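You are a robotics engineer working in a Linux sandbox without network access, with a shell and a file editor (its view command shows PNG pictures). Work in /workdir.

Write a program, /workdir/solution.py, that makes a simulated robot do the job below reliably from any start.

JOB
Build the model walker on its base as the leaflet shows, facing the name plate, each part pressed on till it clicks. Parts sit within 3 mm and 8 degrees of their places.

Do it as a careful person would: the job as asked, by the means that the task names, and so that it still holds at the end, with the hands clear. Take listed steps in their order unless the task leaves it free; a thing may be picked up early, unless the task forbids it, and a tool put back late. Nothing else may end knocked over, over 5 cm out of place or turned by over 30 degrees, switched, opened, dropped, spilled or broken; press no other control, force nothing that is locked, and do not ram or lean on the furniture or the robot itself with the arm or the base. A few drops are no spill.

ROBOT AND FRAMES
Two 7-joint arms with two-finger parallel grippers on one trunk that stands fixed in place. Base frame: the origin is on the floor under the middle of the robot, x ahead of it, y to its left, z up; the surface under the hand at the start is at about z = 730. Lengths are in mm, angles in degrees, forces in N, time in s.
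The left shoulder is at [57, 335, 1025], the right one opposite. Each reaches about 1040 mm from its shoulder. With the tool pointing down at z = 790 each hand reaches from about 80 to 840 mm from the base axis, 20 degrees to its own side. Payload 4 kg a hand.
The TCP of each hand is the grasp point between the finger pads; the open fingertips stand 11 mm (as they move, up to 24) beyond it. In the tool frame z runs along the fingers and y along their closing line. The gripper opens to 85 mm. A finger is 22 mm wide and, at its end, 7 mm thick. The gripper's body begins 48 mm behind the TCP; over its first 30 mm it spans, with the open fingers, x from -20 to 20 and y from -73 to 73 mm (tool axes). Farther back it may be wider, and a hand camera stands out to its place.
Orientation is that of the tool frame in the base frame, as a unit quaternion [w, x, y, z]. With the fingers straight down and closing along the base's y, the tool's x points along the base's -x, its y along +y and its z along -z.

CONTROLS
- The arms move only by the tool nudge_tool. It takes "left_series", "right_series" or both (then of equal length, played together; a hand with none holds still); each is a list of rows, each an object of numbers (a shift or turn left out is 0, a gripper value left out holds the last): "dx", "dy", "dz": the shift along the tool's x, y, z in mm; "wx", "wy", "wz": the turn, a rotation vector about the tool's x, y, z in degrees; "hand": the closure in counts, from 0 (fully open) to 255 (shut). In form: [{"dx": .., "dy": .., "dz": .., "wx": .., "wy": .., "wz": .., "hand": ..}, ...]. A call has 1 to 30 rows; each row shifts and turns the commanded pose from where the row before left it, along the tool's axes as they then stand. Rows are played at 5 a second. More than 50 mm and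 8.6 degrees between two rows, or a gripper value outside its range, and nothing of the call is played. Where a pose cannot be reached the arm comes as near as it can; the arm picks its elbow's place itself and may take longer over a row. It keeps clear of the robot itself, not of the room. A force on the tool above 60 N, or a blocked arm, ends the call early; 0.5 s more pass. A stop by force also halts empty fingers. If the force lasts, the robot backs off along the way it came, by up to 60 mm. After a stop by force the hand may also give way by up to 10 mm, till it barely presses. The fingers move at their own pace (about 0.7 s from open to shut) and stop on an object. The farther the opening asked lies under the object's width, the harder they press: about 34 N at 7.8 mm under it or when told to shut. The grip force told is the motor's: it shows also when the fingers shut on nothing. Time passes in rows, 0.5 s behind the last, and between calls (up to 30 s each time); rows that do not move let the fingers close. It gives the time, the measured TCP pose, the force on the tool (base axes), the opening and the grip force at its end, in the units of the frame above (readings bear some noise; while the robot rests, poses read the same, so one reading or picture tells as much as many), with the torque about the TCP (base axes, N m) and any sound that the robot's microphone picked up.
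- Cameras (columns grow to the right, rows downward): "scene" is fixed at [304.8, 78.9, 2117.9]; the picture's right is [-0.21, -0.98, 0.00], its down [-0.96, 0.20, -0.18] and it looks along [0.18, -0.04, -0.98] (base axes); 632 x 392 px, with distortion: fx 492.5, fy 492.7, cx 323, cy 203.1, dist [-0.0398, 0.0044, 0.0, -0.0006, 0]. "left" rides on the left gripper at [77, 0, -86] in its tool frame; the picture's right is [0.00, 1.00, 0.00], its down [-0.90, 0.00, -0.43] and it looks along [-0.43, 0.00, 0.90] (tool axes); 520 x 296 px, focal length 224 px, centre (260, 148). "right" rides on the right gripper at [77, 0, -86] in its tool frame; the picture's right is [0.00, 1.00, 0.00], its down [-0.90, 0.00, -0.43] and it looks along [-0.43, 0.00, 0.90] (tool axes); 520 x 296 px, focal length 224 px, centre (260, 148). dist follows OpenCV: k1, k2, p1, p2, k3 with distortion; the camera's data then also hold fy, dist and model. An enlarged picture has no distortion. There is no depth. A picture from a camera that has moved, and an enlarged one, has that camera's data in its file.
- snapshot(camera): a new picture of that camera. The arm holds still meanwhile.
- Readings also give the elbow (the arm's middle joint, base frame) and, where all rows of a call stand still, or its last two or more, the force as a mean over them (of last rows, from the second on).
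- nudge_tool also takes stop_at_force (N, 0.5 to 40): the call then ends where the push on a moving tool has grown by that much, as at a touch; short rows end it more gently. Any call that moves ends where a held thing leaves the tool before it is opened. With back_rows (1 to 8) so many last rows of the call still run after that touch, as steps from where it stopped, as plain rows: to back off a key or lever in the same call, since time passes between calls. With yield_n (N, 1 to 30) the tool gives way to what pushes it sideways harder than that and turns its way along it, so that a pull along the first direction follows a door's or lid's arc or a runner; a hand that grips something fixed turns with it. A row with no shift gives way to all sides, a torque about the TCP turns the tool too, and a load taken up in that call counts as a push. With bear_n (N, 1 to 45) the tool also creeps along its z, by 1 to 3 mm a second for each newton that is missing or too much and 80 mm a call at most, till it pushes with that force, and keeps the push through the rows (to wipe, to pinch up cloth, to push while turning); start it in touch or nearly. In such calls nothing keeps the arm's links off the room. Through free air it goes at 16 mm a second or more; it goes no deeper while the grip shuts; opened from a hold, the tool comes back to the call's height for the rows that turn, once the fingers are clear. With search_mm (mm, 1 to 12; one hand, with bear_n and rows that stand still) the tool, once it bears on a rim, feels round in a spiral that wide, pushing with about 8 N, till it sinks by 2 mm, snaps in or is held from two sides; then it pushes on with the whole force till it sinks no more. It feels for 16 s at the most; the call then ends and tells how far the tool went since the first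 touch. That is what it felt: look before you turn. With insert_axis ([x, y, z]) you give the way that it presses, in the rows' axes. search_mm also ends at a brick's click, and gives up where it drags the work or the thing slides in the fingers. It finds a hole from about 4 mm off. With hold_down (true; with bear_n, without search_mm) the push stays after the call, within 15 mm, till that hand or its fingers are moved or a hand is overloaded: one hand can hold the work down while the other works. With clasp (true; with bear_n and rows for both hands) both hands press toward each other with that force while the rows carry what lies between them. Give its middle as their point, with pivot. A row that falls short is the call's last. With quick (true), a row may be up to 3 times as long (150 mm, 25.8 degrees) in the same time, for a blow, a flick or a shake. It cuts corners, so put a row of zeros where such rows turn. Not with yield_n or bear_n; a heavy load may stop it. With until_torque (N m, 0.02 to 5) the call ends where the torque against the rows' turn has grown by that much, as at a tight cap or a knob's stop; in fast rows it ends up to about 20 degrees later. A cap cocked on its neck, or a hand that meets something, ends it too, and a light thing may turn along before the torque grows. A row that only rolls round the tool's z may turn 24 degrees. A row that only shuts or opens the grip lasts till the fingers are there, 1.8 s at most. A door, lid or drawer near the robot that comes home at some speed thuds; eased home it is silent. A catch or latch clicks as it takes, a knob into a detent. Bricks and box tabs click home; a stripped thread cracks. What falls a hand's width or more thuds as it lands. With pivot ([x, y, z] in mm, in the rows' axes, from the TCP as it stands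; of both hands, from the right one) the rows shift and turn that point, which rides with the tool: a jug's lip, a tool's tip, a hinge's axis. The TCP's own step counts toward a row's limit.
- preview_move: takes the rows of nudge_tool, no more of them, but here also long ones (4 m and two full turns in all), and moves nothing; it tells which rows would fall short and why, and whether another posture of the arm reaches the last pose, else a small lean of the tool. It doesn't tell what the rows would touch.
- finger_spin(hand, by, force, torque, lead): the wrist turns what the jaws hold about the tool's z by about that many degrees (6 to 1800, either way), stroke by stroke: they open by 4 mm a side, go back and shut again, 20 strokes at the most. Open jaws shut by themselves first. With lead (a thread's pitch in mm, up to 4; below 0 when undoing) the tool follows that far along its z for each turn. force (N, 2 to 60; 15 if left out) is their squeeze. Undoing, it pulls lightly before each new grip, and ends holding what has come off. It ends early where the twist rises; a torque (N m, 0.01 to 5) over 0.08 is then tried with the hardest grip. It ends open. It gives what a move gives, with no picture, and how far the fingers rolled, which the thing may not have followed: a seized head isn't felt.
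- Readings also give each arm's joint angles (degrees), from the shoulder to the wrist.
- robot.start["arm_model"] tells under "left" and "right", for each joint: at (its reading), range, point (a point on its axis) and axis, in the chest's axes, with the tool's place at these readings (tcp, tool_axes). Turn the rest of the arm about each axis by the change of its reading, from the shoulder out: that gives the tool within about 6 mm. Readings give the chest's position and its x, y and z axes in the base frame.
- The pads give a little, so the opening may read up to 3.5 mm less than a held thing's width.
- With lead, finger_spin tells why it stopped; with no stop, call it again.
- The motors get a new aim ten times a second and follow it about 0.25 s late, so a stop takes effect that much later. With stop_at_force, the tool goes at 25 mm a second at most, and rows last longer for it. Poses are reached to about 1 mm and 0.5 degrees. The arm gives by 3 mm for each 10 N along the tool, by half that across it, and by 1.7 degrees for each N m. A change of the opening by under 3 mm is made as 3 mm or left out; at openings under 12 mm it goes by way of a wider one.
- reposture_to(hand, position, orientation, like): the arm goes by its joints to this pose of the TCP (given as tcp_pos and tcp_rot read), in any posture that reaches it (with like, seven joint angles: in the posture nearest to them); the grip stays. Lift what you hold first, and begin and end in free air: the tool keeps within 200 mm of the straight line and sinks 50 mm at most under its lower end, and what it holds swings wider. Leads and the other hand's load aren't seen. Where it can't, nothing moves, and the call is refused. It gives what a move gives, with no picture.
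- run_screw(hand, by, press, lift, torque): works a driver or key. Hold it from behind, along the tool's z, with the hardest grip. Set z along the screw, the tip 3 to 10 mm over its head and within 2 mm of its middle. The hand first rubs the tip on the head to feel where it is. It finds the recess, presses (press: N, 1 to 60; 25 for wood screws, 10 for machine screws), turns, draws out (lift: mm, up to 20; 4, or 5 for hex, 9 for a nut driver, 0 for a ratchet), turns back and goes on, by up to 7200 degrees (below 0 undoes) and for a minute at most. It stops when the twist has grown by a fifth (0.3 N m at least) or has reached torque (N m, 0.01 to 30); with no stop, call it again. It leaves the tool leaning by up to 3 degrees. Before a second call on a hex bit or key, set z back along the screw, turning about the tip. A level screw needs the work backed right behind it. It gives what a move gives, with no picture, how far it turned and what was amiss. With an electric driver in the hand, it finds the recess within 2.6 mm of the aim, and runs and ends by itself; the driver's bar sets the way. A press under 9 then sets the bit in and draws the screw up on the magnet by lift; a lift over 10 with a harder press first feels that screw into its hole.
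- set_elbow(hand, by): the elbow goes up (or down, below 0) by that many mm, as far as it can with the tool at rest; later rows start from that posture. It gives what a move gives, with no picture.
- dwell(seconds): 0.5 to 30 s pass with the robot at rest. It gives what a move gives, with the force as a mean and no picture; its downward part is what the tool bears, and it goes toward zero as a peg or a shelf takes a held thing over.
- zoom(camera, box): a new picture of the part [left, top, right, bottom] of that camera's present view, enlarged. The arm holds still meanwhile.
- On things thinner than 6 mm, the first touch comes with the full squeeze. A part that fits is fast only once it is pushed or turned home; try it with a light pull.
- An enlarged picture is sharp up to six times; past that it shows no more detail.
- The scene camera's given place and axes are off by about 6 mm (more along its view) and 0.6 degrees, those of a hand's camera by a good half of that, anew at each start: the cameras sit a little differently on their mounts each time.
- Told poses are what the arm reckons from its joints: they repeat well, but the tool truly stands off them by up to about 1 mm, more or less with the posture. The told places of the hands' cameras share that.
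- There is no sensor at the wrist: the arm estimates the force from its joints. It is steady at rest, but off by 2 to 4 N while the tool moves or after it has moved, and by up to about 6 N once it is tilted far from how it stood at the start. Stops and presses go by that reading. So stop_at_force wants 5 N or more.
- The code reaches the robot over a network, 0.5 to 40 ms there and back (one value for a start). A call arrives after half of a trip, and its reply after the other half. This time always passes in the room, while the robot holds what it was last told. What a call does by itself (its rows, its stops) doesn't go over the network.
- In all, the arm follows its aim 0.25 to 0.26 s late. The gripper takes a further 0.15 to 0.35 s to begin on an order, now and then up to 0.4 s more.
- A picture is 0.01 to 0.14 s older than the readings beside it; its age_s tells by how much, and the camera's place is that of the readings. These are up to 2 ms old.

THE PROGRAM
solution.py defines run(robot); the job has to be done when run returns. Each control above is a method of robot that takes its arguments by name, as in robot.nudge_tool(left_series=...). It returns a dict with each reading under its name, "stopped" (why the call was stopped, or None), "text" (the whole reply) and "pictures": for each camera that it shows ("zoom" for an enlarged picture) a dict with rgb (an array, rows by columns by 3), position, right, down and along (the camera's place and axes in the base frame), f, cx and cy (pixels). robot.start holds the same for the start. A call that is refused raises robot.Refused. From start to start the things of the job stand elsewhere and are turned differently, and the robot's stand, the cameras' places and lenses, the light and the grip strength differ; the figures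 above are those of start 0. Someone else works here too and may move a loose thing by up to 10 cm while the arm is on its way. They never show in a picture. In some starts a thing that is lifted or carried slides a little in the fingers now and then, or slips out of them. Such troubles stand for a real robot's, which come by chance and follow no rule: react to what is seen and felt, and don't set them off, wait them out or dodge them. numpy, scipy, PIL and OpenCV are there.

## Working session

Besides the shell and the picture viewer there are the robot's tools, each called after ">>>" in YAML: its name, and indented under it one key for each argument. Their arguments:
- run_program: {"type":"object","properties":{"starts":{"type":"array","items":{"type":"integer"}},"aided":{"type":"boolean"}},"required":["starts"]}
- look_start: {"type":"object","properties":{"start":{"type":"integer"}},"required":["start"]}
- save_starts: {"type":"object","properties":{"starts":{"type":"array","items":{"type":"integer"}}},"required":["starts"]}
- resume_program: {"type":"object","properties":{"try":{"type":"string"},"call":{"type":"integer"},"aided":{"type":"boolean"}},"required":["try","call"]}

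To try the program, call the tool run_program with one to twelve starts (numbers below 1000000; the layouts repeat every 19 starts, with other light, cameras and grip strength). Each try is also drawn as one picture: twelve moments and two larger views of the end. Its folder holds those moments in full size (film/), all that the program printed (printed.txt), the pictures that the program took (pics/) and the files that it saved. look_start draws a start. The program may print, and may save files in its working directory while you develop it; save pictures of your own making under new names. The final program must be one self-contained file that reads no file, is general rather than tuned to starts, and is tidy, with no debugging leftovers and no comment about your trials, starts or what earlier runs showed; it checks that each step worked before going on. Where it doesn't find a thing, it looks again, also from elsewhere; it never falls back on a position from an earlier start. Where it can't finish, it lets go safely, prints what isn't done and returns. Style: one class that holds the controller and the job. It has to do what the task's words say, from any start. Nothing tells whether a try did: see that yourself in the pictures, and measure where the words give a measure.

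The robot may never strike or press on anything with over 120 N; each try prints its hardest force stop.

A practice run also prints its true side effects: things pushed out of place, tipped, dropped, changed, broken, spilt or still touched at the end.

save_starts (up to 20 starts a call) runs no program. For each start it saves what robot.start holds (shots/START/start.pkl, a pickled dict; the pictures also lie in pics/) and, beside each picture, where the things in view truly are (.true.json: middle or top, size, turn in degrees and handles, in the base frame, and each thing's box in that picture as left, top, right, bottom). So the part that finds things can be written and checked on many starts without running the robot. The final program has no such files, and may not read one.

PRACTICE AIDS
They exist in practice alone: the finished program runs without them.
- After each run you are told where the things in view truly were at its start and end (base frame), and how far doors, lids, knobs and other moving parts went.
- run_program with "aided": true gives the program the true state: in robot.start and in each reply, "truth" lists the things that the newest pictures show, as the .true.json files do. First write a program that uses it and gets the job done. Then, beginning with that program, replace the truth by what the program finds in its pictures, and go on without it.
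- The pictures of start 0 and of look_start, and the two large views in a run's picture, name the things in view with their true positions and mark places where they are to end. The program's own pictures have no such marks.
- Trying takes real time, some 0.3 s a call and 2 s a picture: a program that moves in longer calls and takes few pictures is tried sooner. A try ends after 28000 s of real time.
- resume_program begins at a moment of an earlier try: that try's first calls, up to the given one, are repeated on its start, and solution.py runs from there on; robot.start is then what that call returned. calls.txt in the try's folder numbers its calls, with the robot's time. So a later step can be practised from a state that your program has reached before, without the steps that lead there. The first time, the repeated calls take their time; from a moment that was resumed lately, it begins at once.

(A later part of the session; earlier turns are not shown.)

```bash
cd /workdir/dev; wc src/*; cat src/e_exec.py
```

```text
   295   1958  14857 src/a_geometry.py
   293   2084  15957 src/b_vision.py
   190   1499  10805 src/c_motion.py
   598   3700  33530 src/d_job.py
   562   3273  30500 src/e_exec.py
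  1938  12514 105649 total
    # ------------------------------------------------------------ handling

    def settle(self, goal, point, **options):
        """Go straight to a pose, then take out what the arm's friction has left of the way at a point of the tool."""
        self.slide(goal, **options)
        for _ in range(2):
            miss = apply(goal, point) - apply(self.tool(), point)
            if norm(miss) > 0.8:
                self.play([shift(*np.clip(0.8 * miss, -2, 2)) @ self.aims[self.hand]])

    def has_room(self, name, goal, width):
        """Whether the working hand has room round a part at this tool pose."""
        ground = self.ground(name)
        return (clearance(ground.close, goal, finger_points(width, min(width + 6, 85))) > -0.5
                and clearance(ground.wide, goal, HAND_POINTS) > 0)

    def check_place(self, target):
        """Make sure that the held part, as it now sits in the fingers, can be brought to the target."""
        held = self.held
        distance, angle = apart(held.planned, held.tool)
        if (distance > 2.5 or angle > 4) and not self.has_room(held.name, target @ held.tool, held.width):
            raise RuntimeError(f"the {held.name} has shifted too far in the fingers")
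        if not self.reachable(line(self.aims[self.hand], shift(z=-4) @ target @ held.tool)):
            raise RuntimeError(f"the arm does not reach the place for the {held.name}")

    def approach(self, move):
        self.use(move.hand)
        if move.afresh:
            self.assume(READY)
        self.go(move.source @ move.grip.tool @ shift(z=-move.grip.standoff - 10))
        self.set_gap(move.grip.gap)

    def grasp(self, name, pose, grip):
        self.settle(pose @ grip.tool, (0, 0, fingertip(grip.width)), stride=6, stop_at_force=9)
        off = untwist(inv(pose @ grip.tool) @ self.tool())
        self.set_gap(0)
        self.say(f"  gap {self.gap()} of {grip.width}, force {self.reading[self.hand + '_gripper_force']} off {off.round(1)}")  #DEV
        if abs(self.gap() - grip.width) > 4:
            self.set_gap(grip.gap)
            raise RuntimeError(f"the fingers did not close on the {name}")
        self.held = Record(name=name, width=grip.width, standoff=grip.standoff, planned=grip.tool,
                           tool=grip.tool @ twist(off * (1, 0, 1, 0, 1, 0)))

    def fetch(self, move):
        """Take a part; tell whether it still lay as the move supposes."""
        name, piece, grip = move.name, self.parts[move.name], move.grip
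        self.approach(move)
        for glance in range(5):
            before, radius = self.poses[name], 9 if glance else 24
            result = self.find_near(self.look(apply(before, piece.corners), radius), name, radius)
            self.say(f"  sight {result.score:.2f} moved {np.round(apart(before, result.pose, piece.centre), 1)}")  #DEV
            if result.score < LIKELY:
                self.lose(name, apply(before, piece.centre))
                return False
            self.lay(name, result.pose)
            pose = self.poses[name]
            distance, angle = apart(move.source, pose, piece.centre)
            if distance > 20 or angle > 15 or not self.has_room(name, pose @ grip.tool, grip.width):
                return False
            if glance and max(apart(before, pose, piece.centre)) < 1.8:
                break
            self.slide(pose @ grip.tool @ shift(z=6 - grip.standoff))
        else:
            return False
        if not self.reachable(line(self.aims[self.hand], pose @ grip.tool)):
            return False
        self.grasp(name, pose, grip)
        return True

    def held_pose(self):
        return self.tool() @ inv(self.held.tool)

    def carry(self, target, seated):
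        if not self.travel(self.waiting_pose(self.held.name, target, seated) @ self.held.tool):
            raise RuntimeError(f"there is no way to carry the {self.held.name}")

    def let_go(self):
        held, self.held = self.held, None
        self.set_gap(held.width + min(MARGINS[self.boldness].slack, 12))
        self.slide(self.aims[self.hand] @ shift(z=-held.standoff), 15)

    def see_held(self, most_swing=180):
        """Measure how the part sits between the fingers. It counts as having slid only where that fits far better.

        A part that has swung far is measured too roughly to go straight onto a peg.
        """
        held, piece = self.held, self.parts[self.held.name]
        view = self.look(apply(self.held_pose(), piece.corners), 14)
        guess, pinch = view.tool @ inv(held.tool), view.tool @ shift(z=fingertip(held.width) - 8)
        held.sight = unit(apply(guess, piece.centre) - view.pose[:3, 3])
        across = unit(np.cross(view.tool[:3, 1], held.sight))
        axes = frame(axes=np.c_[across, np.cross(held.sight, across), held.sight])

        def slid(x, z, angle):
            return pinch @ shift(x, 0, z) @ turn("y", angle) @ inv(pinch) @ guess

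        def merit(result):
            distance, angle = apart(result.pose, guess, piece.centre)
            return result.score - min(0.04 + 0.016 * angle + 0.015 * distance, 0.25) * (result is not fast)

        fast = self.judge(view, held.name, guess, HELD_FAST, axes)
        results = [fast] + [self.judge(view, held.name, slid(0, 0, angle), PIVOTED, axes) for angle in range(-8, 9, 4)]
        if best_of(results).score < SURE:
            poses = [slid(x, z, angle) for x in (-7, 0, 7) for z in (-7, 0, 7) for angle in range(-42, 43, 6)]
            poses.sort(key=lambda pose: -overlap(view, piece, pose, self.others(held.name)))
            results += [self.judge(view, held.name, pose, IN_FINGERS, view.tool) for pose in poses[:5]]
        best = max(results, key=merit)
        aside, _, deeper = (best.pose @ inv(guess) @ pinch - pinch)[:3, 3] @ axes[:3, :3]
        if aside > 2.6:  # it has slid toward the fingertips, and so away from the camera too
            best.pose = shift(*held.sight * (1.25 * (aside - 1) - deeper)) @ best.pose
        self.say(f"  held {fast.score:.2f} {max(r.score for r in results[1:]):.2f} {'fast' if best is fast else 'LOOSE'} changed {untwist(inv(held.tool) @ inv(best.pose) @ view.tool).round(1)}")  #DEV
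        if best.score < 0.8:
            raise RuntimeError(f"the {held.name} cannot be made out between the fingers")
        held.tool = inv(best.pose) @ view.tool
        if apart(held.planned, held.tool)[1] > most_swing:
            raise RuntimeError(f"the {held.name} has swung round in the fingers")

    def assembly(self, names):
        return joined([self.parts[name] for name in names])

    def set_built(self, names):
        self.built = [name for name in self.parts if name in names]
        self.shapes["walker"] = self.assembly(self.built)

    def see_mounted(self, view, names, walker, spread):
        """The walker's pose as some of its parts show it, with the play in their joints, and how well they agree."""
        others = [(self.parts[name], walker @ self.parts[name].seat) for name in self.built if name not in names]
        shape, others = self.assembly(names), others + self.others("walker")
        return max((fit([view], shape, walker, spread, np.eye(4), others, reaches)
                    for reaches in ((4, 2, 1), (7, 4, 2, 1))), key=lambda result: result[1])

    def see_footing(self, view, heading_known=False):
        """Measure the round base's place, and its heading if the name plate shows; tell whether both are known."""
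        walker = self.poses["walker"]
        edges = visible_edges(view, self.parts["base"], walker, self.others(None))
        plate = (edges.coloured & (edges.points[:, 1] < -57)).sum() > 20
        pose, agree = self.see_mounted(view, ["base"], walker, STANDING if plate else UNTURNED)
        self.say(f"  footing {agree:.2f} plate {(edges.coloured & (edges.points[:, 1] < -57)).sum()} changed {untwist(inv(self.poses['walker']) @ pose)[[0, 1, 5]].round(1)}")  #DEV
        if agree < 0.58 or max(apart(pose, walker)) > 8:
            return False
        self.poses["walker"] = upright(pose)
        return plate or heading_known

    def see_offset(self, view, name):
        """The twist by which a built part sits off its seat, or None if it is not plainly seen."""
        walker, seat = self.poses["walker"], self.parts[name].seat
        pose, agree = self.see_mounted(view, [name], walker, IN_JOINT)
        self.say(f"    {name} {agree:.2f} {untwist(inv(walker @ seat) @ pose @ seat).round(1)} misfit {misfit(self.parts[name], untwist(inv(walker @ seat) @ pose @ seat)):.1f}")  #DEV
        return untwist(inv(walker @ seat) @ pose @ seat) if agree > PLAIN else None

    def vantages(self, names):
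        """Clear tool poses round the held part's waiting place, by how much the camera sees of the named parts."""
        camera, held, walker = self.cameras[self.hand], self.held, self.poses["walker"]
        piece, shape = self.parts[held.name], self.assembly(names)

        def shown(tool):
            view = Record(**lens_of(camera.first), pose=tool @ camera.mount, hiding=[(finger_shape(self.gap()), tool)])
            others = [(self.shapes["walker"], walker), (piece, tool @ inv(held.tool))]
            return visible_edges(view, shape, walker, others).worth.sum() / norm((view.pose - walker)[:3, 3])

        waiting = self.waiting_pose(held.name, walker @ piece.seat, True) @ held.tool
        tools = self.raised([shift(x, y, 12) @ waiting for x in (-45, 0, 45) for y in (-45, 0, 45)])
        return sorted(tools, key=shown, reverse=True)

    def see_bearers(self, view, walker):
        """The walker's pose in a view, and the fits of the parts under the held one; None if it has been moved."""
        whole = self.judge(view, "walker", walker, STANDING)
        self.say(f"  walker {whole.score:.2f} changed {untwist(inv(walker) @ whole.pose).round(1)}")  #DEV
        if whole.score < SURE:
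            moved = self.find_near(view, "walker", 20)
            whole = moved if moved.score > max(whole.score + 0.15, SURE) else whole
        bearers = {name: self.see_mounted(view, [name], whole.pose, IN_JOINT)
                   for name in self.parts[self.held.name].parents if name != "base"}
        if whole.score < LIKELY and not any(agree > PLAIN for _, agree in bearers.values()):
            self.relocate("walker", walker[:3, 3])
        elif max(apart(whole.pose, walker)) > 7:
            self.poses["walker"] = whole.pose
        else:
            return whole.pose, bearers
        return None

    def see_seat(self):
        """Carry the held part to where its seat is in plain view, and measure that."""
        piece = self.parts[self.held.name]
        for _ in range(4):
            walker = upright(self.poses["walker"])
            if not any(self.travel(tool) for tool in self.vantages(piece.parents)):
                self.carry(walker @ piece.seat, True)
            view = self.look(apply(walker, self.assembly(piece.parents + piece.beside).corners), 12)
            sighting = self.see_bearers(view, walker)
            if sighting:
                break
        else:
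            raise RuntimeError("the walker cannot be made out")
        walker, bearers = sighting
        if not bearers:
            self.poses["walker"] = walker
        seat, tip, play = walker @ piece.seat, (0, 0, piece.peg_height), np.zeros(3)
        for name, (pose, agree) in bearers.items():
            corners = apply(self.parts[name].seat, self.parts[name].corners)
            sunk = apply(walker, corners)[:, 2].min() - apply(pose, corners)[:, 2].min()
            sight = apply(seat, tip) - view.pose[:3, 3]
            seen = apply(pose @ piece.seat, tip) + sight * sunk / min(sight[2], -0.6 * norm(sight))
            play += (seen - apply(seat, tip)) * (agree > PLAIN) / len(bearers)
            self.say(f"  play {agree:.2f} {(seen - apply(seat, tip)).round(1)} turned {untwist(inv(walker) @ pose)[3:].round(1)}")  #DEV
        return shift(*play) @ seat

    def set_down(self, target):
        """Stand the held part on the table at the target."""
        held, piece = self.held, self.parts[self.held.name]
        self.carry(target, False)
        self.see_held()
        self.check_place(target)
        self.slide(shift(z=4) @ target @ held.tool, 8, stop_at_force=9)
        foot = apply(inv(target @ held.tool), (*apply(target, piece.centre)[:2], TABLE))
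        self.settle(shift(z=-0.3) @ target @ held.tool, foot, stride=2)
        self.poses[held.name] = target
        self.let_go()

    def lower(self, depth):
        """Sink till the hand or what it holds touches something."""
        start = self.aims[self.hand]
        self.nudge(self.rows(line(start, shift(z=-depth) @ start, max(3, depth / 29))), stop_at_force=5)
        self.aims[self.hand] = self.tool()

    def put_aside(self):
        """Set the held part down on a free spot, whichever way up the grip allows."""
        held, piece = self.held, self.parts[self.held.name]
        ground, now = self.ground(held.name), self.held_pose()
        grip = Record(tool=held.tool, cost=0, fingers=finger_points(held.width, min(held.width + 12, 85)))
        spots = self.free_spots(piece, ground)
        places = [shift(*spot, TABLE) @ turn("z", yaw) @ rest for spot in spots
                  for rest in piece.rests if abs(rest[2, :3]).max() > 0.94 for yaw in range(0, 360, 45)]
        costs = [self.place_costs(shift(z=1.5) @ place, [grip], ground, False)[HANDS.index(self.hand), 0]
                 + apart(place, now)[1] / 90 - place[2, 2] for place in places]
        for i in np.argsort(costs)[:12]:
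            if np.isfinite(costs[i]) and self.travel(shift(z=20) @ places[i] @ held.tool):
                break
        else:
            if spots:
                self.travel(shift(*(spots[0] - apply(now, piece.centre)[:2])) @ self.tool())
        self.lower(apply(self.held_pose(), piece.corners)[:, 2].min() - TABLE + 5)
        self.poses[held.name] = self.held_pose()
        self.let_go()

    # ------------------------------------------------------------ pressing

    def push(self, piece, height, tip=np.inf):
        """Press down from this height over the seat, ease off, and tell what stopped the part.

        A halt above the tip height means that it has missed its peg. A shoulder is pressed slantwise, toward
        the hip, or the torso would be levered off.
        """
        clicks, resting, start = self.clicks, self.lift_force(), self.tool()[:3, 3]
        inward = -unit(self.poses["walker"][:2, :2] @ piece.seat[:2, 3]) * piece.overhung
        heights, drift, force, outcome = [np.inf, np.inf, np.inf, height], np.zeros(2), 0.0, None
        trace = ""  #DEV
        while outcome is None:
            step, astray = 1 if force > piece.most - 3 else 2, drift - inward * max(drift @ inward, 0)
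< truncated lines 266-274 >
...heights[-4] - heights[-1] < 0.8:
                outcome = "tip"
            elif at_limit:
                outcome = "jam" if force > 6 else "miss"
        self.say(f"  push{trace} {outcome}")  #DEV
        self.slide(shift(z=0.5) @ self.tool(), 6)
        return "click" if self.clicks > clicks else outcome, heights[-1]

    def press(self, seat):
        """Push the held part onto its peg. If it lands on the tip, lift it and try the next likeliest spot.

        The height of the tip also tells how far the picture has misjudged the joint along its line of sight.
        """
        held, piece = self.held, self.parts[self.held.name]
        spots = level_grid((-7, -7), (29, 29), 0, 0.5).reshape(-1, 3)[:, :2]
        catches, untried = norm(spots[:, None] - spots, axis=2) < 1.2, np.ones(len(spots))
        rising, error, tips = held.sight / min(held.sight[2], -0.6), np.zeros(3), []
        for _ in range(9):
            if tips:
                self.steer(shift(z=3) @ self.tool())
            belief = untried * np.exp(-norm(spots - error[:2], axis=1) ** 2 / 4)
            aside = spots[(catches @ belief).argmax()]
            for height in error[2] + piece.peg_height + np.array([3.2, 2.2, 1.2]):
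                self.steer(shift(*aside, height) @ seat @ held.tool)
            tried = (self.held_pose() - seat)[:3, 3]
            outcome, height = self.push(piece, tried[2] - error[2], piece.peg_height - 3.5)
            self.say(f"  aside {aside} air {tried.round(1)} landed {(self.held_pose() - seat)[:3, 3].round(1)}")  #DEV
            if outcome == "click":
                height = max(height + error[2], 0 if piece.overhung else -4)
                held.tool = inv(shift(*-rising * height) @ self.held_pose()) @ self.tool()
            if outcome != "tip":
                break
            untried[norm(spots - tried[:2], axis=1) < 1.2] *= 0.15
            tips.append(height + error[2] - piece.peg_height)
            error = rising * np.clip(max(tips), -4, 6) * (abs(max(tips)) > 1.3)
        return outcome

    def straighten(self, goal):
        """Bring the hand, while it holds a part of the walker, exactly over a pose."""
        pinch = (0, 0, fingertip(self.held.width) - 8)
        for _ in range(4):
            self.say(f"  square {(self.tool() - goal)[:3, 3].round(1)} {apart(goal, self.tool())[1]:.1f} force {self.reading[self.hand + '_wrist_force']}")  #DEV
            if norm((apply(goal, pinch) - apply(self.tool(), pinch))[:2]) < 0.5 and apart(goal, self.tool())[1] < 1:
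                break
            self.steer(goal)

    def square_up(self):
        """With the part clicked home and still held, take out the lean and twist that the joints' play allows.

        A leg also leans in the fingers, so it is looked at after each try. The torso is centred by way of the
        head, which is twisted to and fro by less and less.
        """
        held, piece = self.held, self.parts[self.held.name]
        for _ in range(4 if held.name in LEGS else 1):
            view = self.look(apply(self.poses["walker"], self.assembly(self.built[:3]).corners), 8)
            self.see_footing(view)
            seat = self.poses["walker"] @ piece.seat
            offset = self.see_offset(view, held.name) if held.name in LEGS else None
            if offset is not None:
                held.tool = inv(seat @ twist(offset)) @ view.tool
                if misfit(piece, offset) < 0.7:
                    return
            goal = shift(z=0.3 if piece.overhung else -0.5) @ seat @ held.tool
            self.straighten(goal)
        if held.name == "head":
            head = self.aims[self.hand] @ inv(held.tool)
            stops = [head @ turn("z", angle) @ held.tool for angle in (0, 6.5, -5.5, 4.7, -4, 3.3, 0)]
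            self.play([pose for a, b in zip(stops, stops[1:]) for pose in line(a, b, swerve=5) + [b, b]])
            self.straighten(goal)

    def tamp(self, name):
        """Let go of a part that is stuck on its peg, so that it rights itself, and push it home with shut fingers."""
        piece, clicks = self.parts[name], self.clicks
        self.poses[name] = self.perch(name)
        self.let_go()
        result = self.find_near(self.look(apply(self.poses[name], piece.corners), 14), name, 0)
        self.say(f"  perched {result.score:.2f} {untwist(inv(self.poses[name]) @ result.pose).round(1)}")  #DEV
        if result.score > LIKELY:
            self.poses[name] = result.pose
        crown = np.r_[apply(self.poses[name], piece.crown)[:2], TABLE + apply(piece.seat, piece.crown)[2]]
        ground, heights = self.ground(name), []
        self.set_gap(0)
        for tool in [tool for lean in (0, 12, 24) for tool in self.viewpoints(crown, fingertip(0), lean)]:
            goal = tool @ shift(*np.clip(100 * tool[2, :2], (-8, -4), (8, 4)))  # a leaning tip pushes with its low edge
            if (self.clicks == clicks and len(heights) < 2 and clearance(ground.wide, goal, HAND_POINTS) > 3
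                    and self.reachable(line(self.aims[self.hand], goal)) and self.travel(shift(z=24) @ goal)):
                self.steer(shift(z=10) @ goal)
                heights.append(self.push(piece, 10)[1])
                self.slide(shift(z=30) @ self.aims[self.hand])
        if self.clicks == clicks and not any(-2.5 < height < 1 for height in heights):
            raise RuntimeError(f"the {name} stands on its peg but does not go home")

    def count_in(self, name):
        self.poses.pop(name)
        self.set_built(self.built + [name])
        self.unchecked = True
        self.say(f"the {name} is pressed home")

    def mount(self, name):
        """Press the held part onto the walker."""
        held, piece = self.held, self.parts[name]
        for _ in range(2):
            seat = self.see_seat()
            self.see_held(most_swing=8)
            self.carry(seat, True)
            self.check_place(seat)
            self.slide(seat @ piece.hover @ held.tool, 10, stop_at_force=9)
            self.see_held(most_swing=8)
            self.slide(seat @ piece.hover @ held.tool, 5)
            self.slide(shift(z=piece.peg_height + 4.5) @ seat @ held.tool, 5)
            outcome = self.press(seat)
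            if outcome == "click":
                self.count_in(name)
                self.square_up()
                self.let_go()
                return
            if outcome == "jam":
                self.see_held()
                off = (self.held_pose() - seat)[:3, 3]
                self.say(f"  no click, off {off.round(1)}")  #DEV
                if norm(off[:2]) < 4.5 and -2.5 < off[2] < piece.peg_height - 2.5:
                    self.tamp(name)
                    self.count_in(name)
                    return
            self.slide(shift(z=piece.peg_height + 7) @ self.aims[self.hand], 4)
            self.slide(self.waiting_pose(name, seat, True) @ held.tool, 8)
        self.unchecked = True
        raise RuntimeError(f"the {name} does not go onto its peg")

    # ------------------------------------------------------------ checking

    def ends(self):
        """The built parts that bear no other, the newest first."""
        bearers = {parent for name in self.built for parent in self.parts[name].parents}
        return [name for name in self.built[:0:-1] if name not in bearers]

    def is_off(self, name, offset, share=1.0):
        """Whether a part misses its seat by over a share of its allowance, small for legs as the hip spans both."""
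        return misfit(self.parts[name], offset) > share * (1.2 if name in LEGS else np.inf if self.missing() else 2.0)

    def inspect(self):
        """The offsets of the walker's ends, seen from as many sides as it takes to be sure; None if it has moved."""
        shape, sightings, offsets = self.shapes["walker"], {name: [] for name in self.ends()}, None
        enough = 1 if self.missing() else 3
        for goal in [None, *self.viewpoints(apply(self.poses["walker"], shape.centre), 150)]:
            if goal is None or self.travel(goal):
                view = self.look(apply(self.poses["walker"], shape.corners), 8)
                if self.see_footing(view, offsets is not None):
                    for name, seen in sightings.items():
                        seen += [offset for offset in [self.see_offset(view, name)] if offset is not None]
                    offsets = {name: np.median(seen, 0) for name, seen in sightings.items() if seen}
                    if all(len(seen) >= enough and not self.is_off(name, offsets[name], 0.6)
                           for name, seen in sightings.items()):
                        break
        return offsets

    def has_come_off(self, name):
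        """Look round the walker for a part that is not seen on it. If it lies there, it counts as loose again."""
        if self.attempt(self.relocate, name, self.poses["walker"][:3, 3], SURE):
            self.set_built(set(self.built) - {name})
            self.say(f"the {name} has come off")
        return name not in self.built

    def true_up(self, name, offset):
        """Take hold of a built part again and square it up."""
        self.say(f"truing up the {name}")
        before, self.boldness = self.built, 1
        self.poses[name] = self.poses["walker"] @ self.parts[name].seat @ twist(offset)
        self.set_built(set(before) - {name})
        moves = self.cheapest_moves(name)
        self.poses.pop(name)
        self.set_built(before)
        if moves and moves[0].seated:
            self.approach(moves[0])
            self.grasp(name, moves[0].source, moves[0].grip)
            self.square_up()
            self.let_go()

    def review(self, trued):
        """Check that the walker's ends are on and sit true, and mend one thing that is amiss.

        The head is tried first, since it also straightens all that is under it.
        """
        self.unchecked, offsets = False, self.inspect()
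        if offsets is None:
            self.relocate("walker", self.poses["walker"][:3, 3])
            self.unchecked = True
        elif any(self.has_come_off(name) for name in self.ends() if name not in offsets):
            self.unchecked = True
        else:
            self.doubtful = [name for name in self.ends()
                             if name not in offsets or misfit(self.parts[name], offsets[name]) > 3]
            off = [name for name, offset in offsets.items() if self.is_off(name, offset)]
            choices = [name for name in offsets if (name in off or off and name == "head") and trued.count(name) < 2]
            if choices:
                trued.append(min(choices, key=trued.count))
                self.unchecked = True
                self.true_up(trued[-1], offsets[trued[-1]])

    # ------------------------------------------------------------ the whole job

    def prepare(self):
        """Find the kit, calibrate the hands' cameras on the base, and look with them for parts that were missed."""
        for hand in HANDS:
            self.park(hand)
        self.hand = None
        scene = self.cameras["scene"]
        scene.correction = np.eye(4)
        views = self.survey()
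        seen = self.poses["walker"][:2, 3]
        first = apply(self.poses.get("bent leg", np.eye(4)), self.parts["bent leg"].centre)
        for hand in sorted(HANDS, key=lambda hand: SIDE[hand] * first[1]):
            self.use(hand)
            self.calibrate()
        error = shift(*(self.poses["walker"][:2, 3] - seen))
        self.say(f"scene error {error[:2, 3].round(1)} found {list(self.poses)}")  #DEV
        scene.correction = inv(camera_pose(scene.first)) @ error @ camera_pose(scene.first)
        self.rim = error @ self.rim
        for view in views:
            view.pose, view.rim = error @ view.pose, self.rim
        self.poses = {name: pose if name == "walker" else error @ pose for name, pose in self.poses.items()}
        self.mark_room(views)
        for name in self.unseen:
            self.attempt(self.relocate, name, WORK_AREA.mean(0), SURE)
            self.mark_room(views)

    def advance(self, name):
        """Make one move that brings a part nearer to its seat, or onto it."""
        for other in self.missing():
            if other in self.lost:
                self.attempt(self.relocate, other, self.lost.pop(other))
        if name not in self.poses:
            self.relocate(name, self.poses["walker"][:3, 3])
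        move = self.plan(name)
        name = move.name
        self.say(f"{name}{'!' * self.boldness}: " + ", ".join(f"{m.hand} {np.degrees(np.arccos(-(m.source @ m.grip.tool)[2, 2] * .9999)):.0f}>{np.degrees(np.arccos(-(m.target @ m.grip.tool)[2, 2] * .9999)):.0f} w{m.grip.width}" for m in move.chain))  #DEV
        self.bad_grips.append((name, move.grip.tool))
        if not self.fetch(move):
            if apart(self.poses.get(name, np.eye(4)), move.source)[0] > 3:
                self.bad_grips.pop()
            return
        if move.seated:
            self.mount(name)
        else:
            self.set_down(move.target)
        self.bad_grips.pop()

    def free_hand(self):
        """After a mishap: give up what the hand holds, or draw it back from what it may touch."""
        if self.held and self.held.name in self.built:
            self.let_go()
        elif self.held:
            self.put_aside()
        elif self.hand and self.tool()[2, 3] < TABLE + 200:
            self.aims[self.hand] = self.tool()
            self.slide(self.tool() @ shift(z=-30), 15)

    def attempt(self, step, *arguments):
        """Run a step and tell whether it went through; if not, free the hand for the next try."""
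        try:
            step(*arguments)
            return True
        except Exception as mishap:
            self.say(f"trouble: {mishap}")
            if not isinstance(mishap, RuntimeError): import traceback; self.say("trouble" + traceback.format_exc()[-500:])  #DEV
        for _ in range(2):
            try:
                self.free_hand()
                break
            except Exception as mishap:
                self.say(f"trouble: {mishap}")
        return False

    def missing(self):
        return [name for name in self.parts if name not in self.built]

    def build(self):
        if any(self.attempt(self.prepare) for _ in range(4)):
            tries = []
            while self.missing() and tries.count(self.missing()[0]) < 14:
                tries.append(self.missing()[0])
                self.attempt(self.advance, tries[-1])
                trued = []
                for _ in range(8):
                    if self.unchecked:
                        self.attempt(self.review, trued)
                self.devcheck()  #DEV
        self.attempt(self.use, None)
        undone = [f"the {name} is not on" for name in self.missing()]
        undone += [f"the {name} is not seen to sit true" for name in self.doubtful]
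        self.say(f"not done: {', '.join(undone)}" if undone else "the walker is built")


def run(robot):
    WalkerBuilder(robot).build()
```

```bash
cd /workdir/dev; cat src/a_geometry.py
```

```text
"""Build the model walker on its base: legs, hip, torso, arms and head, each pressed on till it clicks.

The parts are known by their shapes. They are found in the pictures by their outlines and then measured
by fitting their edges. A planner picks hand and grip, and sets a part down in between where no single
grip suits both the way it lies and its seat. Poses are 4 x 4 matrices, in mm; angles are in degrees.
"""
from types import SimpleNamespace as Record

import cv2
import numpy as np
from numpy.linalg import inv, norm
from scipy.spatial import ConvexHull, KDTree
from scipy.spatial.transform import Rotation

TABLE = 730.0
HANDS = ("left", "right")
LEGS = ("bent leg", "straight leg")


# ---------------------------------------------------------------- poses

def unit(v):
    return v / (norm(v, axis=-1, keepdims=True) + 1e-12)


def dot(a, b):
    return (a * b).sum(-1)


def frame(place=(0, 0, 0), axes=np.eye(3)):
    pose = np.eye(4)
    pose[:3, :3], pose[:3, 3] = axes, place
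    return pose


def shift(x=0.0, y=0.0, z=0.0):
    return frame((x, y, z))


def turn(axis, angle):
    return frame(axes=Rotation.from_euler(axis, angle, degrees=True).as_matrix())


def twist(step):
    """The pose made by a shift and a rotation vector."""
    return frame(step[:3], Rotation.from_rotvec(step[3:], degrees=True).as_matrix())


def untwist(pose):
    return np.r_[pose[:3, 3], Rotation.from_matrix(pose[:3, :3]).as_rotvec(degrees=True)]


def swing(a, b):
    """The least rotation that takes direction a to direction b."""
    return frame(axes=Rotation.align_vectors([b], [a])[0].as_matrix())


def upright(pose):
    """The pose stood exactly on the table."""
    return shift(*pose[:2, 3], TABLE) @ turn("z", np.degrees(np.arctan2(pose[1, 0], pose[0, 0])))


def apply(pose, points):
    return np.asarray(points) @ np.swapaxes(pose[..., :3, :3], -1, -2) + (
        pose[..., None, :3, 3] if pose.ndim > 2 else pose[:3, 3])


def apart(a, b, point=(0, 0, 0)):
    """How far two poses differ: mm at the given point, and degrees."""
    return norm(apply(a, point) - apply(b, point)), norm(untwist(inv(a) @ b)[3:])


def line(a, b, stride=30.0, swerve=8.0):
    """Poses in even steps from a (left out) to b."""
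    step = untwist(inv(a) @ b)
    count = int(max(norm(step[:3]) / stride, norm(step[3:]) / swerve)) + 1
    return [a @ twist(step * (i + 1) / count) for i in range(count)]


# ---------------------------------------------------------------- shapes

BACKGROUND, TAN, ORANGE, TEAL, DARK, SOIL, YELLOW, BLACK, HOLLOW, FINGER = range(10)
RGB = np.array([[82, 82, 82], [190, 158, 100], [190, 85, 36], [25, 110, 135], [55, 55, 55], [172, 128, 80],
                [160, 135, 30], [25, 25, 25], [70, 55, 30], [40, 40, 40]], float)


def solid(colour, rings, bevel=0.0):
    """A convex body whose corners lie on rings of equal length."""
    count, size = np.shape(rings)[:2]
    corners = np.array(rings, float).reshape(-1, 3)
    faces = [[r * size + i, r * size + (i + 1) % size, (r + 1) * size + (i + 1) % size, (r + 1) * size + i]
             for r in range(count - 1) for i in range(size)]
    faces += [list(range(size)), list(range((count - 1) * size, count * size))]
    middle = corners.mean(0)
    centres = np.array([corners[f].mean(0) for f in faces])
    normals = unit(np.array([np.cross(corners[f[len(f) // 2]] - corners[f[0]],
                                      corners[f[-(len(f) // 4)]] - corners[f[len(f) // 4]]) for f in faces]))
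    normals *= np.sign(dot(centres - middle, normals))[:, None]
    sides = {}
    for number, face in enumerate(faces):
        for ends in zip(face, face[1:] + face[:1]):
            sides.setdefault(tuple(sorted(ends)), []).append(number)
    return Record(colour=colour, corners=corners, faces=faces, normals=normals, offsets=dot(normals, centres),
                  edges=np.array([[*ends, *pair] for ends, pair in sides.items()]), bevel=bevel, trim=False,
                  middle=middle, radius=norm(corners - middle, axis=1).max())


def loft(colour, *levels, bevel=0.0):
    """A body through level rectangles, each given as z, middle x, middle y, width and depth."""
    return solid(colour, [[[x + a * w / 2, y + b * d / 2, z] for a, b in ((-1, -1), (1, -1), (1, 1), (-1, 1))]
                          for z, x, y, w, d in levels], bevel)


def box(colour, xs, ys, zs, bevel=1.0):
    return loft(colour, *[(z, np.mean(xs), np.mean(ys), np.ptp(xs), np.ptp(ys)) for z in zs], bevel=bevel)


def drum(colour, axis, centre, *levels, sides=12):
    """A round body along axis 0, 1 or 2; each level is a place on that axis and a radius."""
    angles = np.arange(sides) * 2 * np.pi / sides
    return solid(colour, [np.roll(np.c_[centre[0] + r * np.cos(angles), centre[1] + r * np.sin(angles),
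                                        np.full(sides, at)], axis + 1, 1) for at, r in levels])


def peg(x, y, z, width=8.0, height=9.0):
    return loft(DARK, (z, x, y, width, width), (z + height - 2, x, y, width, width),
                (z + height, x, y, width - 2.3, width - 2.3))


def trim(body):
    """Mark a body as ornament: it is seen, but bears nothing."""
    body.trim = True
    return body


def socket(x, width):
    return trim(box(HOLLOW, (x - width / 2, x + width / 2), (-width / 2, width / 2), (-0.03, 0.7), 0))


def skin_of(bodies, pitch=1.0):
    """Points all over the outside of the bodies, and their colours."""
    points, colours = [], []
    for body in bodies:
        for face, normal in zip(body.faces, body.normals):
            ring = body.corners[face]
            first = unit(ring[1] - ring[0])
            axes = np.array([first, np.cross(normal, first)])
            flat = (ring - ring[0]) @ axes.T
            ticks = [np.linspace(low, high, int((high - low) / pitch) + 2)
                     for low, high in zip(flat.min(0), flat.max(0))]
            grid = ring[0] + np.stack(np.meshgrid(*ticks), -1).reshape(-1, 2) @ axes
            grid = grid[(grid @ body.normals.T - body.offsets).max(1) < 0.3]
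            points.append(grid)
            colours.append(np.full(len(grid), body.colour))
    points, colours = np.vstack(points), np.concatenate(colours)
    outside = np.all([(points @ b.normals.T - b.offsets).max(1) > -0.02 - 0.3 * (colours == b.colour)
                      for b in bodies], 0)
    return points[outside], colours[outside]


def edges_of(bodies, pitch=1.7):
    """Samples along all edges: the axis of the rounding, its way, both faces' normals and its radius."""
    rows = []
    for body in bodies:
        for a, b, left, right in body.edges:
            start, span = body.corners[a], body.corners[b] - body.corners[a]
            one, two = body.normals[left], body.normals[right]
            count = max(1, int((norm(span) - 2 * body.bevel) / pitch))
            core = start + np.outer(np.arange(1, count + 1) / (count + 1), span)
            core -= body.bevel * (one + two) / (1 + one @ two)
            rows.append(np.c_[core, np.tile(np.r_[unit(span), one, two, body.bevel], (count, 1))])
    return np.vstack(rows)


def rests_of(corners, centre):
    """The ways a shape lies stably on a level top at z = 0, with its centre over the origin."""
    found = []
    for up in -ConvexHull(corners).equations[:, :3]:
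        pose = swing(up, (0, 0, 1)) @ frame(-centre)
        points = apply(pose, corners)
        low = points[:, 2].min()
        foot = cv2.convexHull(points[points[:, 2] < low + 0.4, :2].astype(np.float32))
        found.append((cv2.pointPolygonTest(foot, (0, 0), True), shift(z=-low) @ pose))
    rests = []
    for margin, pose in sorted(found, key=lambda item: -item[0]):
        if margin > 0.5 and all(pose[2, :3] @ other[2, :3] < 0.985 for other in rests):
            rests.append(pose)
    return rests


def leans_of(shape, count=70):
    """Ways all round for a shape to touch a level top at z = 0, stable or not, with its centre over the origin."""
    heights, angles = np.linspace(1, -1, 2 * count + 1)[1::2], np.pi * (3 - np.sqrt(5)) * np.arange(count)
    ups = np.c_[np.sqrt(1 - heights[:, None] ** 2) * np.c_[np.cos(angles), np.sin(angles)], heights]
    poses = [swing(up, (0, 0, 1)) @ frame(-shape.centre) for up in ups]
    return [shift(z=-apply(pose, shape.corners)[:, 2].min()) @ pose for pose in poses]


def part(bodies, seat=(0, 0, 0), parents=(), pinches=(), beside=(), handles=(), laid=(0, 0, 1), hover=(0, 0, 16),
         peg_height=9.0, overhung=False):
    """A part of the kit, with its origin at the mouth of its socket and the walker's axes.

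    seat: its origin on the finished walker; parents: the parts it is pressed onto; pinches: pairs of
    faces to hold it by, as axis, middle and width; beside: other parts to keep in view at its joint;
    handles: more pinches, fit only to shift it on the table; laid: the side that is up when it is laid
    out; hover: where it waits, from its seat, before it is pressed on; overhung: pressing it tips the
    parts under it, whose joints then bear less.
    """
    firm = [body for body in bodies if not body.trim]
    corners = np.vstack([body.corners for body in firm])
    centre = np.average([body.middle for body in firm], 0, [ConvexHull(body.corners).volume for body in firm])
    rests = sorted(rests_of(corners, centre), key=lambda rest: -rest[2, :3] @ laid)
    skin, colours = skin_of(bodies)
    return Record(bodies=bodies, corners=corners, centre=centre, rests=rests, skin=skin, colours=colours,
                  shell=skin_of(firm)[0], edges=edges_of(bodies), radius=norm(corners - centre, axis=1).max(),
                  seat=shift(*seat), parents=parents, pinches=pinches, beside=beside, handles=handles,
                  hover=shift(*hover), peg_height=peg_height, overhung=overhung, most=21.0 if overhung else 34.0,
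                  crown=corners[corners[:, 2] > corners[:, 2].max() - 0.5].mean(0))


def leg(seat, knee, top, *extra):
    bodies = [box(TAN, (-11.9, 11.9), (-12, 19.2), (0, 13)),
              solid(DARK, [[[-w, y, 0], [w, y, 0], [w, y, h], [-w, y, h]]
                           for w, y, h in ((11.9, -12, 13), (11.7, -22.8, 3.9))]),
              loft(TAN, (13, 0, 2.1, 13, 14), (38.1, 0, knee, 15.9, 19), bevel=0.2),
              loft(TAN, (38.1, 0, knee, 12.7, 14.1), (60.1, 0, top, 16, 17.6), bevel=0.2),
              box(DARK, (-8.5, 8.5), (top - 9, top + 9), (60.1, 70.2)), peg(0, top, 70.2),
              trim(drum(DARK, 0, (2, 16), (-7.6, 4.5), (7.6, 4.5))),
              trim(drum(DARK, 0, (knee, 38.2), (-8.7, 6), (8.7, 6))), socket(0, 10), *extra]
    return part(bodies, seat, ("base",), [("x", (0, top, 65), 17), ("y", (0, top, 65), 18)],
                handles=[("y", (0, -1.8, 4), 42)], laid=(1, 0, 0))


def arm(side, *tool):
    bodies = [box(ORANGE, (-7.05, 7.05), (-11, 11), (0, 14)),
              box(TAN, (side * 7.6, side * 20.8), (-8.1, 8.1), (-29, 11.8)),
              box(TAN, (side * 7.55, side * 26.55), (-28.1, 12.9), (-44.3, -28.3)),
              trim(drum(DARK, 0, (0, 3.8), (side * 19.6, 5.5), (side * 21.6, 5.5))),
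              trim(drum(DARK, 0, (3, -36.4), (side * 25.1, 5.5), (side * 27.1, 5.5))), socket(0, 8), *tool]
    pinches = [("y", (0, 0, 7), 22), ("x", (side * 6.9, 0, 6), 27.9), ("x", (side * 17, -8, -36), 19)]
    handles = [("y", (side * 14.2, 0, -14), 16.2), ("z", (side * 17, -20, -36.3), 16)]
    return part(bodies, (side * 32, 0, 128), ("torso",), pinches, ("hip",), handles, laid=(1, 0, 0),
                hover=(side * 12, 0, 15), peg_height=7.0, overhung=True)


def kit():
    """The parts in the leaflet's order. The walker faces -y, where the base has its name plate."""
    return {
        "base": part([drum(BLACK, 2, (0, 0), (0, 62.3), (13, 58), sides=48),
                      drum(SOIL, 2, (0, 0), (12, 56), (14, 56), sides=48),
                      box(ORANGE, (-20.2, 20.2), (-62.9, -57.9), (1.8, 12), 0.5),
                      peg(-21, -12, 14, 7.8, 8.8), peg(21, 12, 14, 7.8, 8.8)]),
        "bent leg": leg((-21, -12, 14), -8.1, 11.9, box(ORANGE, (-7.1, 7.1), (-20.2, -16.1), (32.1, 45.1))),
        "straight leg": leg((21, 12, 14), -5, -12),
        "hip": part([box(TAN, (-31.1, 31.1), (-12, 12), (0, 16)), box(ORANGE, (-10, 10), (-15.6, -12), (1.2, 15.2)),
                     peg(0, 0, 16, 10), socket(-21, 10), socket(21, 10)],
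                    (0, 0, 84), LEGS, [("y", (0, -1.8, 8), 27.6), ("x", (0, 0, 8), 62.2)]),
        "torso": part([box(DARK, (-16.1, 16.1), (-12.7, 12.7), (0, 12.2)),
                       loft(TAN, (12.2, 0, 0, 38.9, 30.3), (20.6, 0, -1.6, 48.2, 35.3), (35.9, 0, -1.6, 48.2, 35.3),
                            (42, 0, 0.8, 42.7, 30.7), bevel=1),
                       box(DARK, (-15, 15), (16, 23.8), (13.9, 38)), peg(0, 0, 42),
                       trim(box(ORANGE, (-20.1, 4.8), (-19.3, -18.3), (21.4, 34.5), 0)),
                       *[box(DARK, (side * 23, side * 38.1), (-8, 8), (18, 28)) for side in (-1, 1)],
                       *[peg(side * 32, 0, 28, 6, 7) for side in (-1, 1)], socket(0, 12)],
                      (0, 0, 100), ("hip",), [("y", (0, 2.3, 28), 43.1), ("x", (0, 0, 23), 76.2)], LEGS),
        "claw arm": arm(-1, *[box(DARK, (x - 2, x + 2), (-42.2, -28.1), (-41.1, -31.4), 0.5) for x in (-23.7, -10.4)]),
        "lamp arm": arm(1, drum(DARK, 1, (-36.3, 17.05), (-36.8, 6.5), (-28.1, 6.1)),
                        trim(drum(YELLOW, 1, (-36.3, 17.05), (-37.1, 6.2), (-36.8, 6.2)))),
        "head": part([box(TAN, (-13, 13), (-13, 13), (0, 13.3)),
                      loft(TAN, (13.3, 0, 0, 26, 26), (21, 0, 1.9, 20.6, 18.7), bevel=1),
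                      box(TEAL, (-10.5, 10.5), (-15, -13), (4.4, 11.4), 0.7), socket(0, 10)],
                     (0, 0, 142), ("torso",), [("x", (0, 0, 7), 26), ("y", (0, -1, 8), 28)],
                     ("claw arm", "lamp arm")),
    }


def misfit(piece, offset):
    """How far a twist takes a part from its seat, in level mm at its middle or its top; 2.5 degrees count as 1 mm."""
    points = np.array([piece.centre, piece.crown])
    return max(*norm((apply(twist(offset), points) - points)[:, :2], axis=1), norm(offset[3:]) / 2.5)


def joined(parts):
    """The shape of the given parts on their seats."""
    bodies = []
    for piece in parts:
        place = piece.seat[:3, 3]
        bodies += [Record(**{**vars(body), "corners": body.corners + place, "middle": body.middle + place,
                             "offsets": body.offsets + body.normals @ place}) for body in piece.bodies]
    whole = {key: np.vstack([apply(piece.seat, getattr(piece, key)) for piece in parts])
             for key in ("corners", "skin", "shell")}
    return Record(bodies=bodies, edges=edges_of(bodies), centre=parts[-1].seat[:3, 3] * (0, 0, 1),
                  colours=np.concatenate([piece.colours for piece in parts]), rests=[np.eye(4)], **whole)
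```

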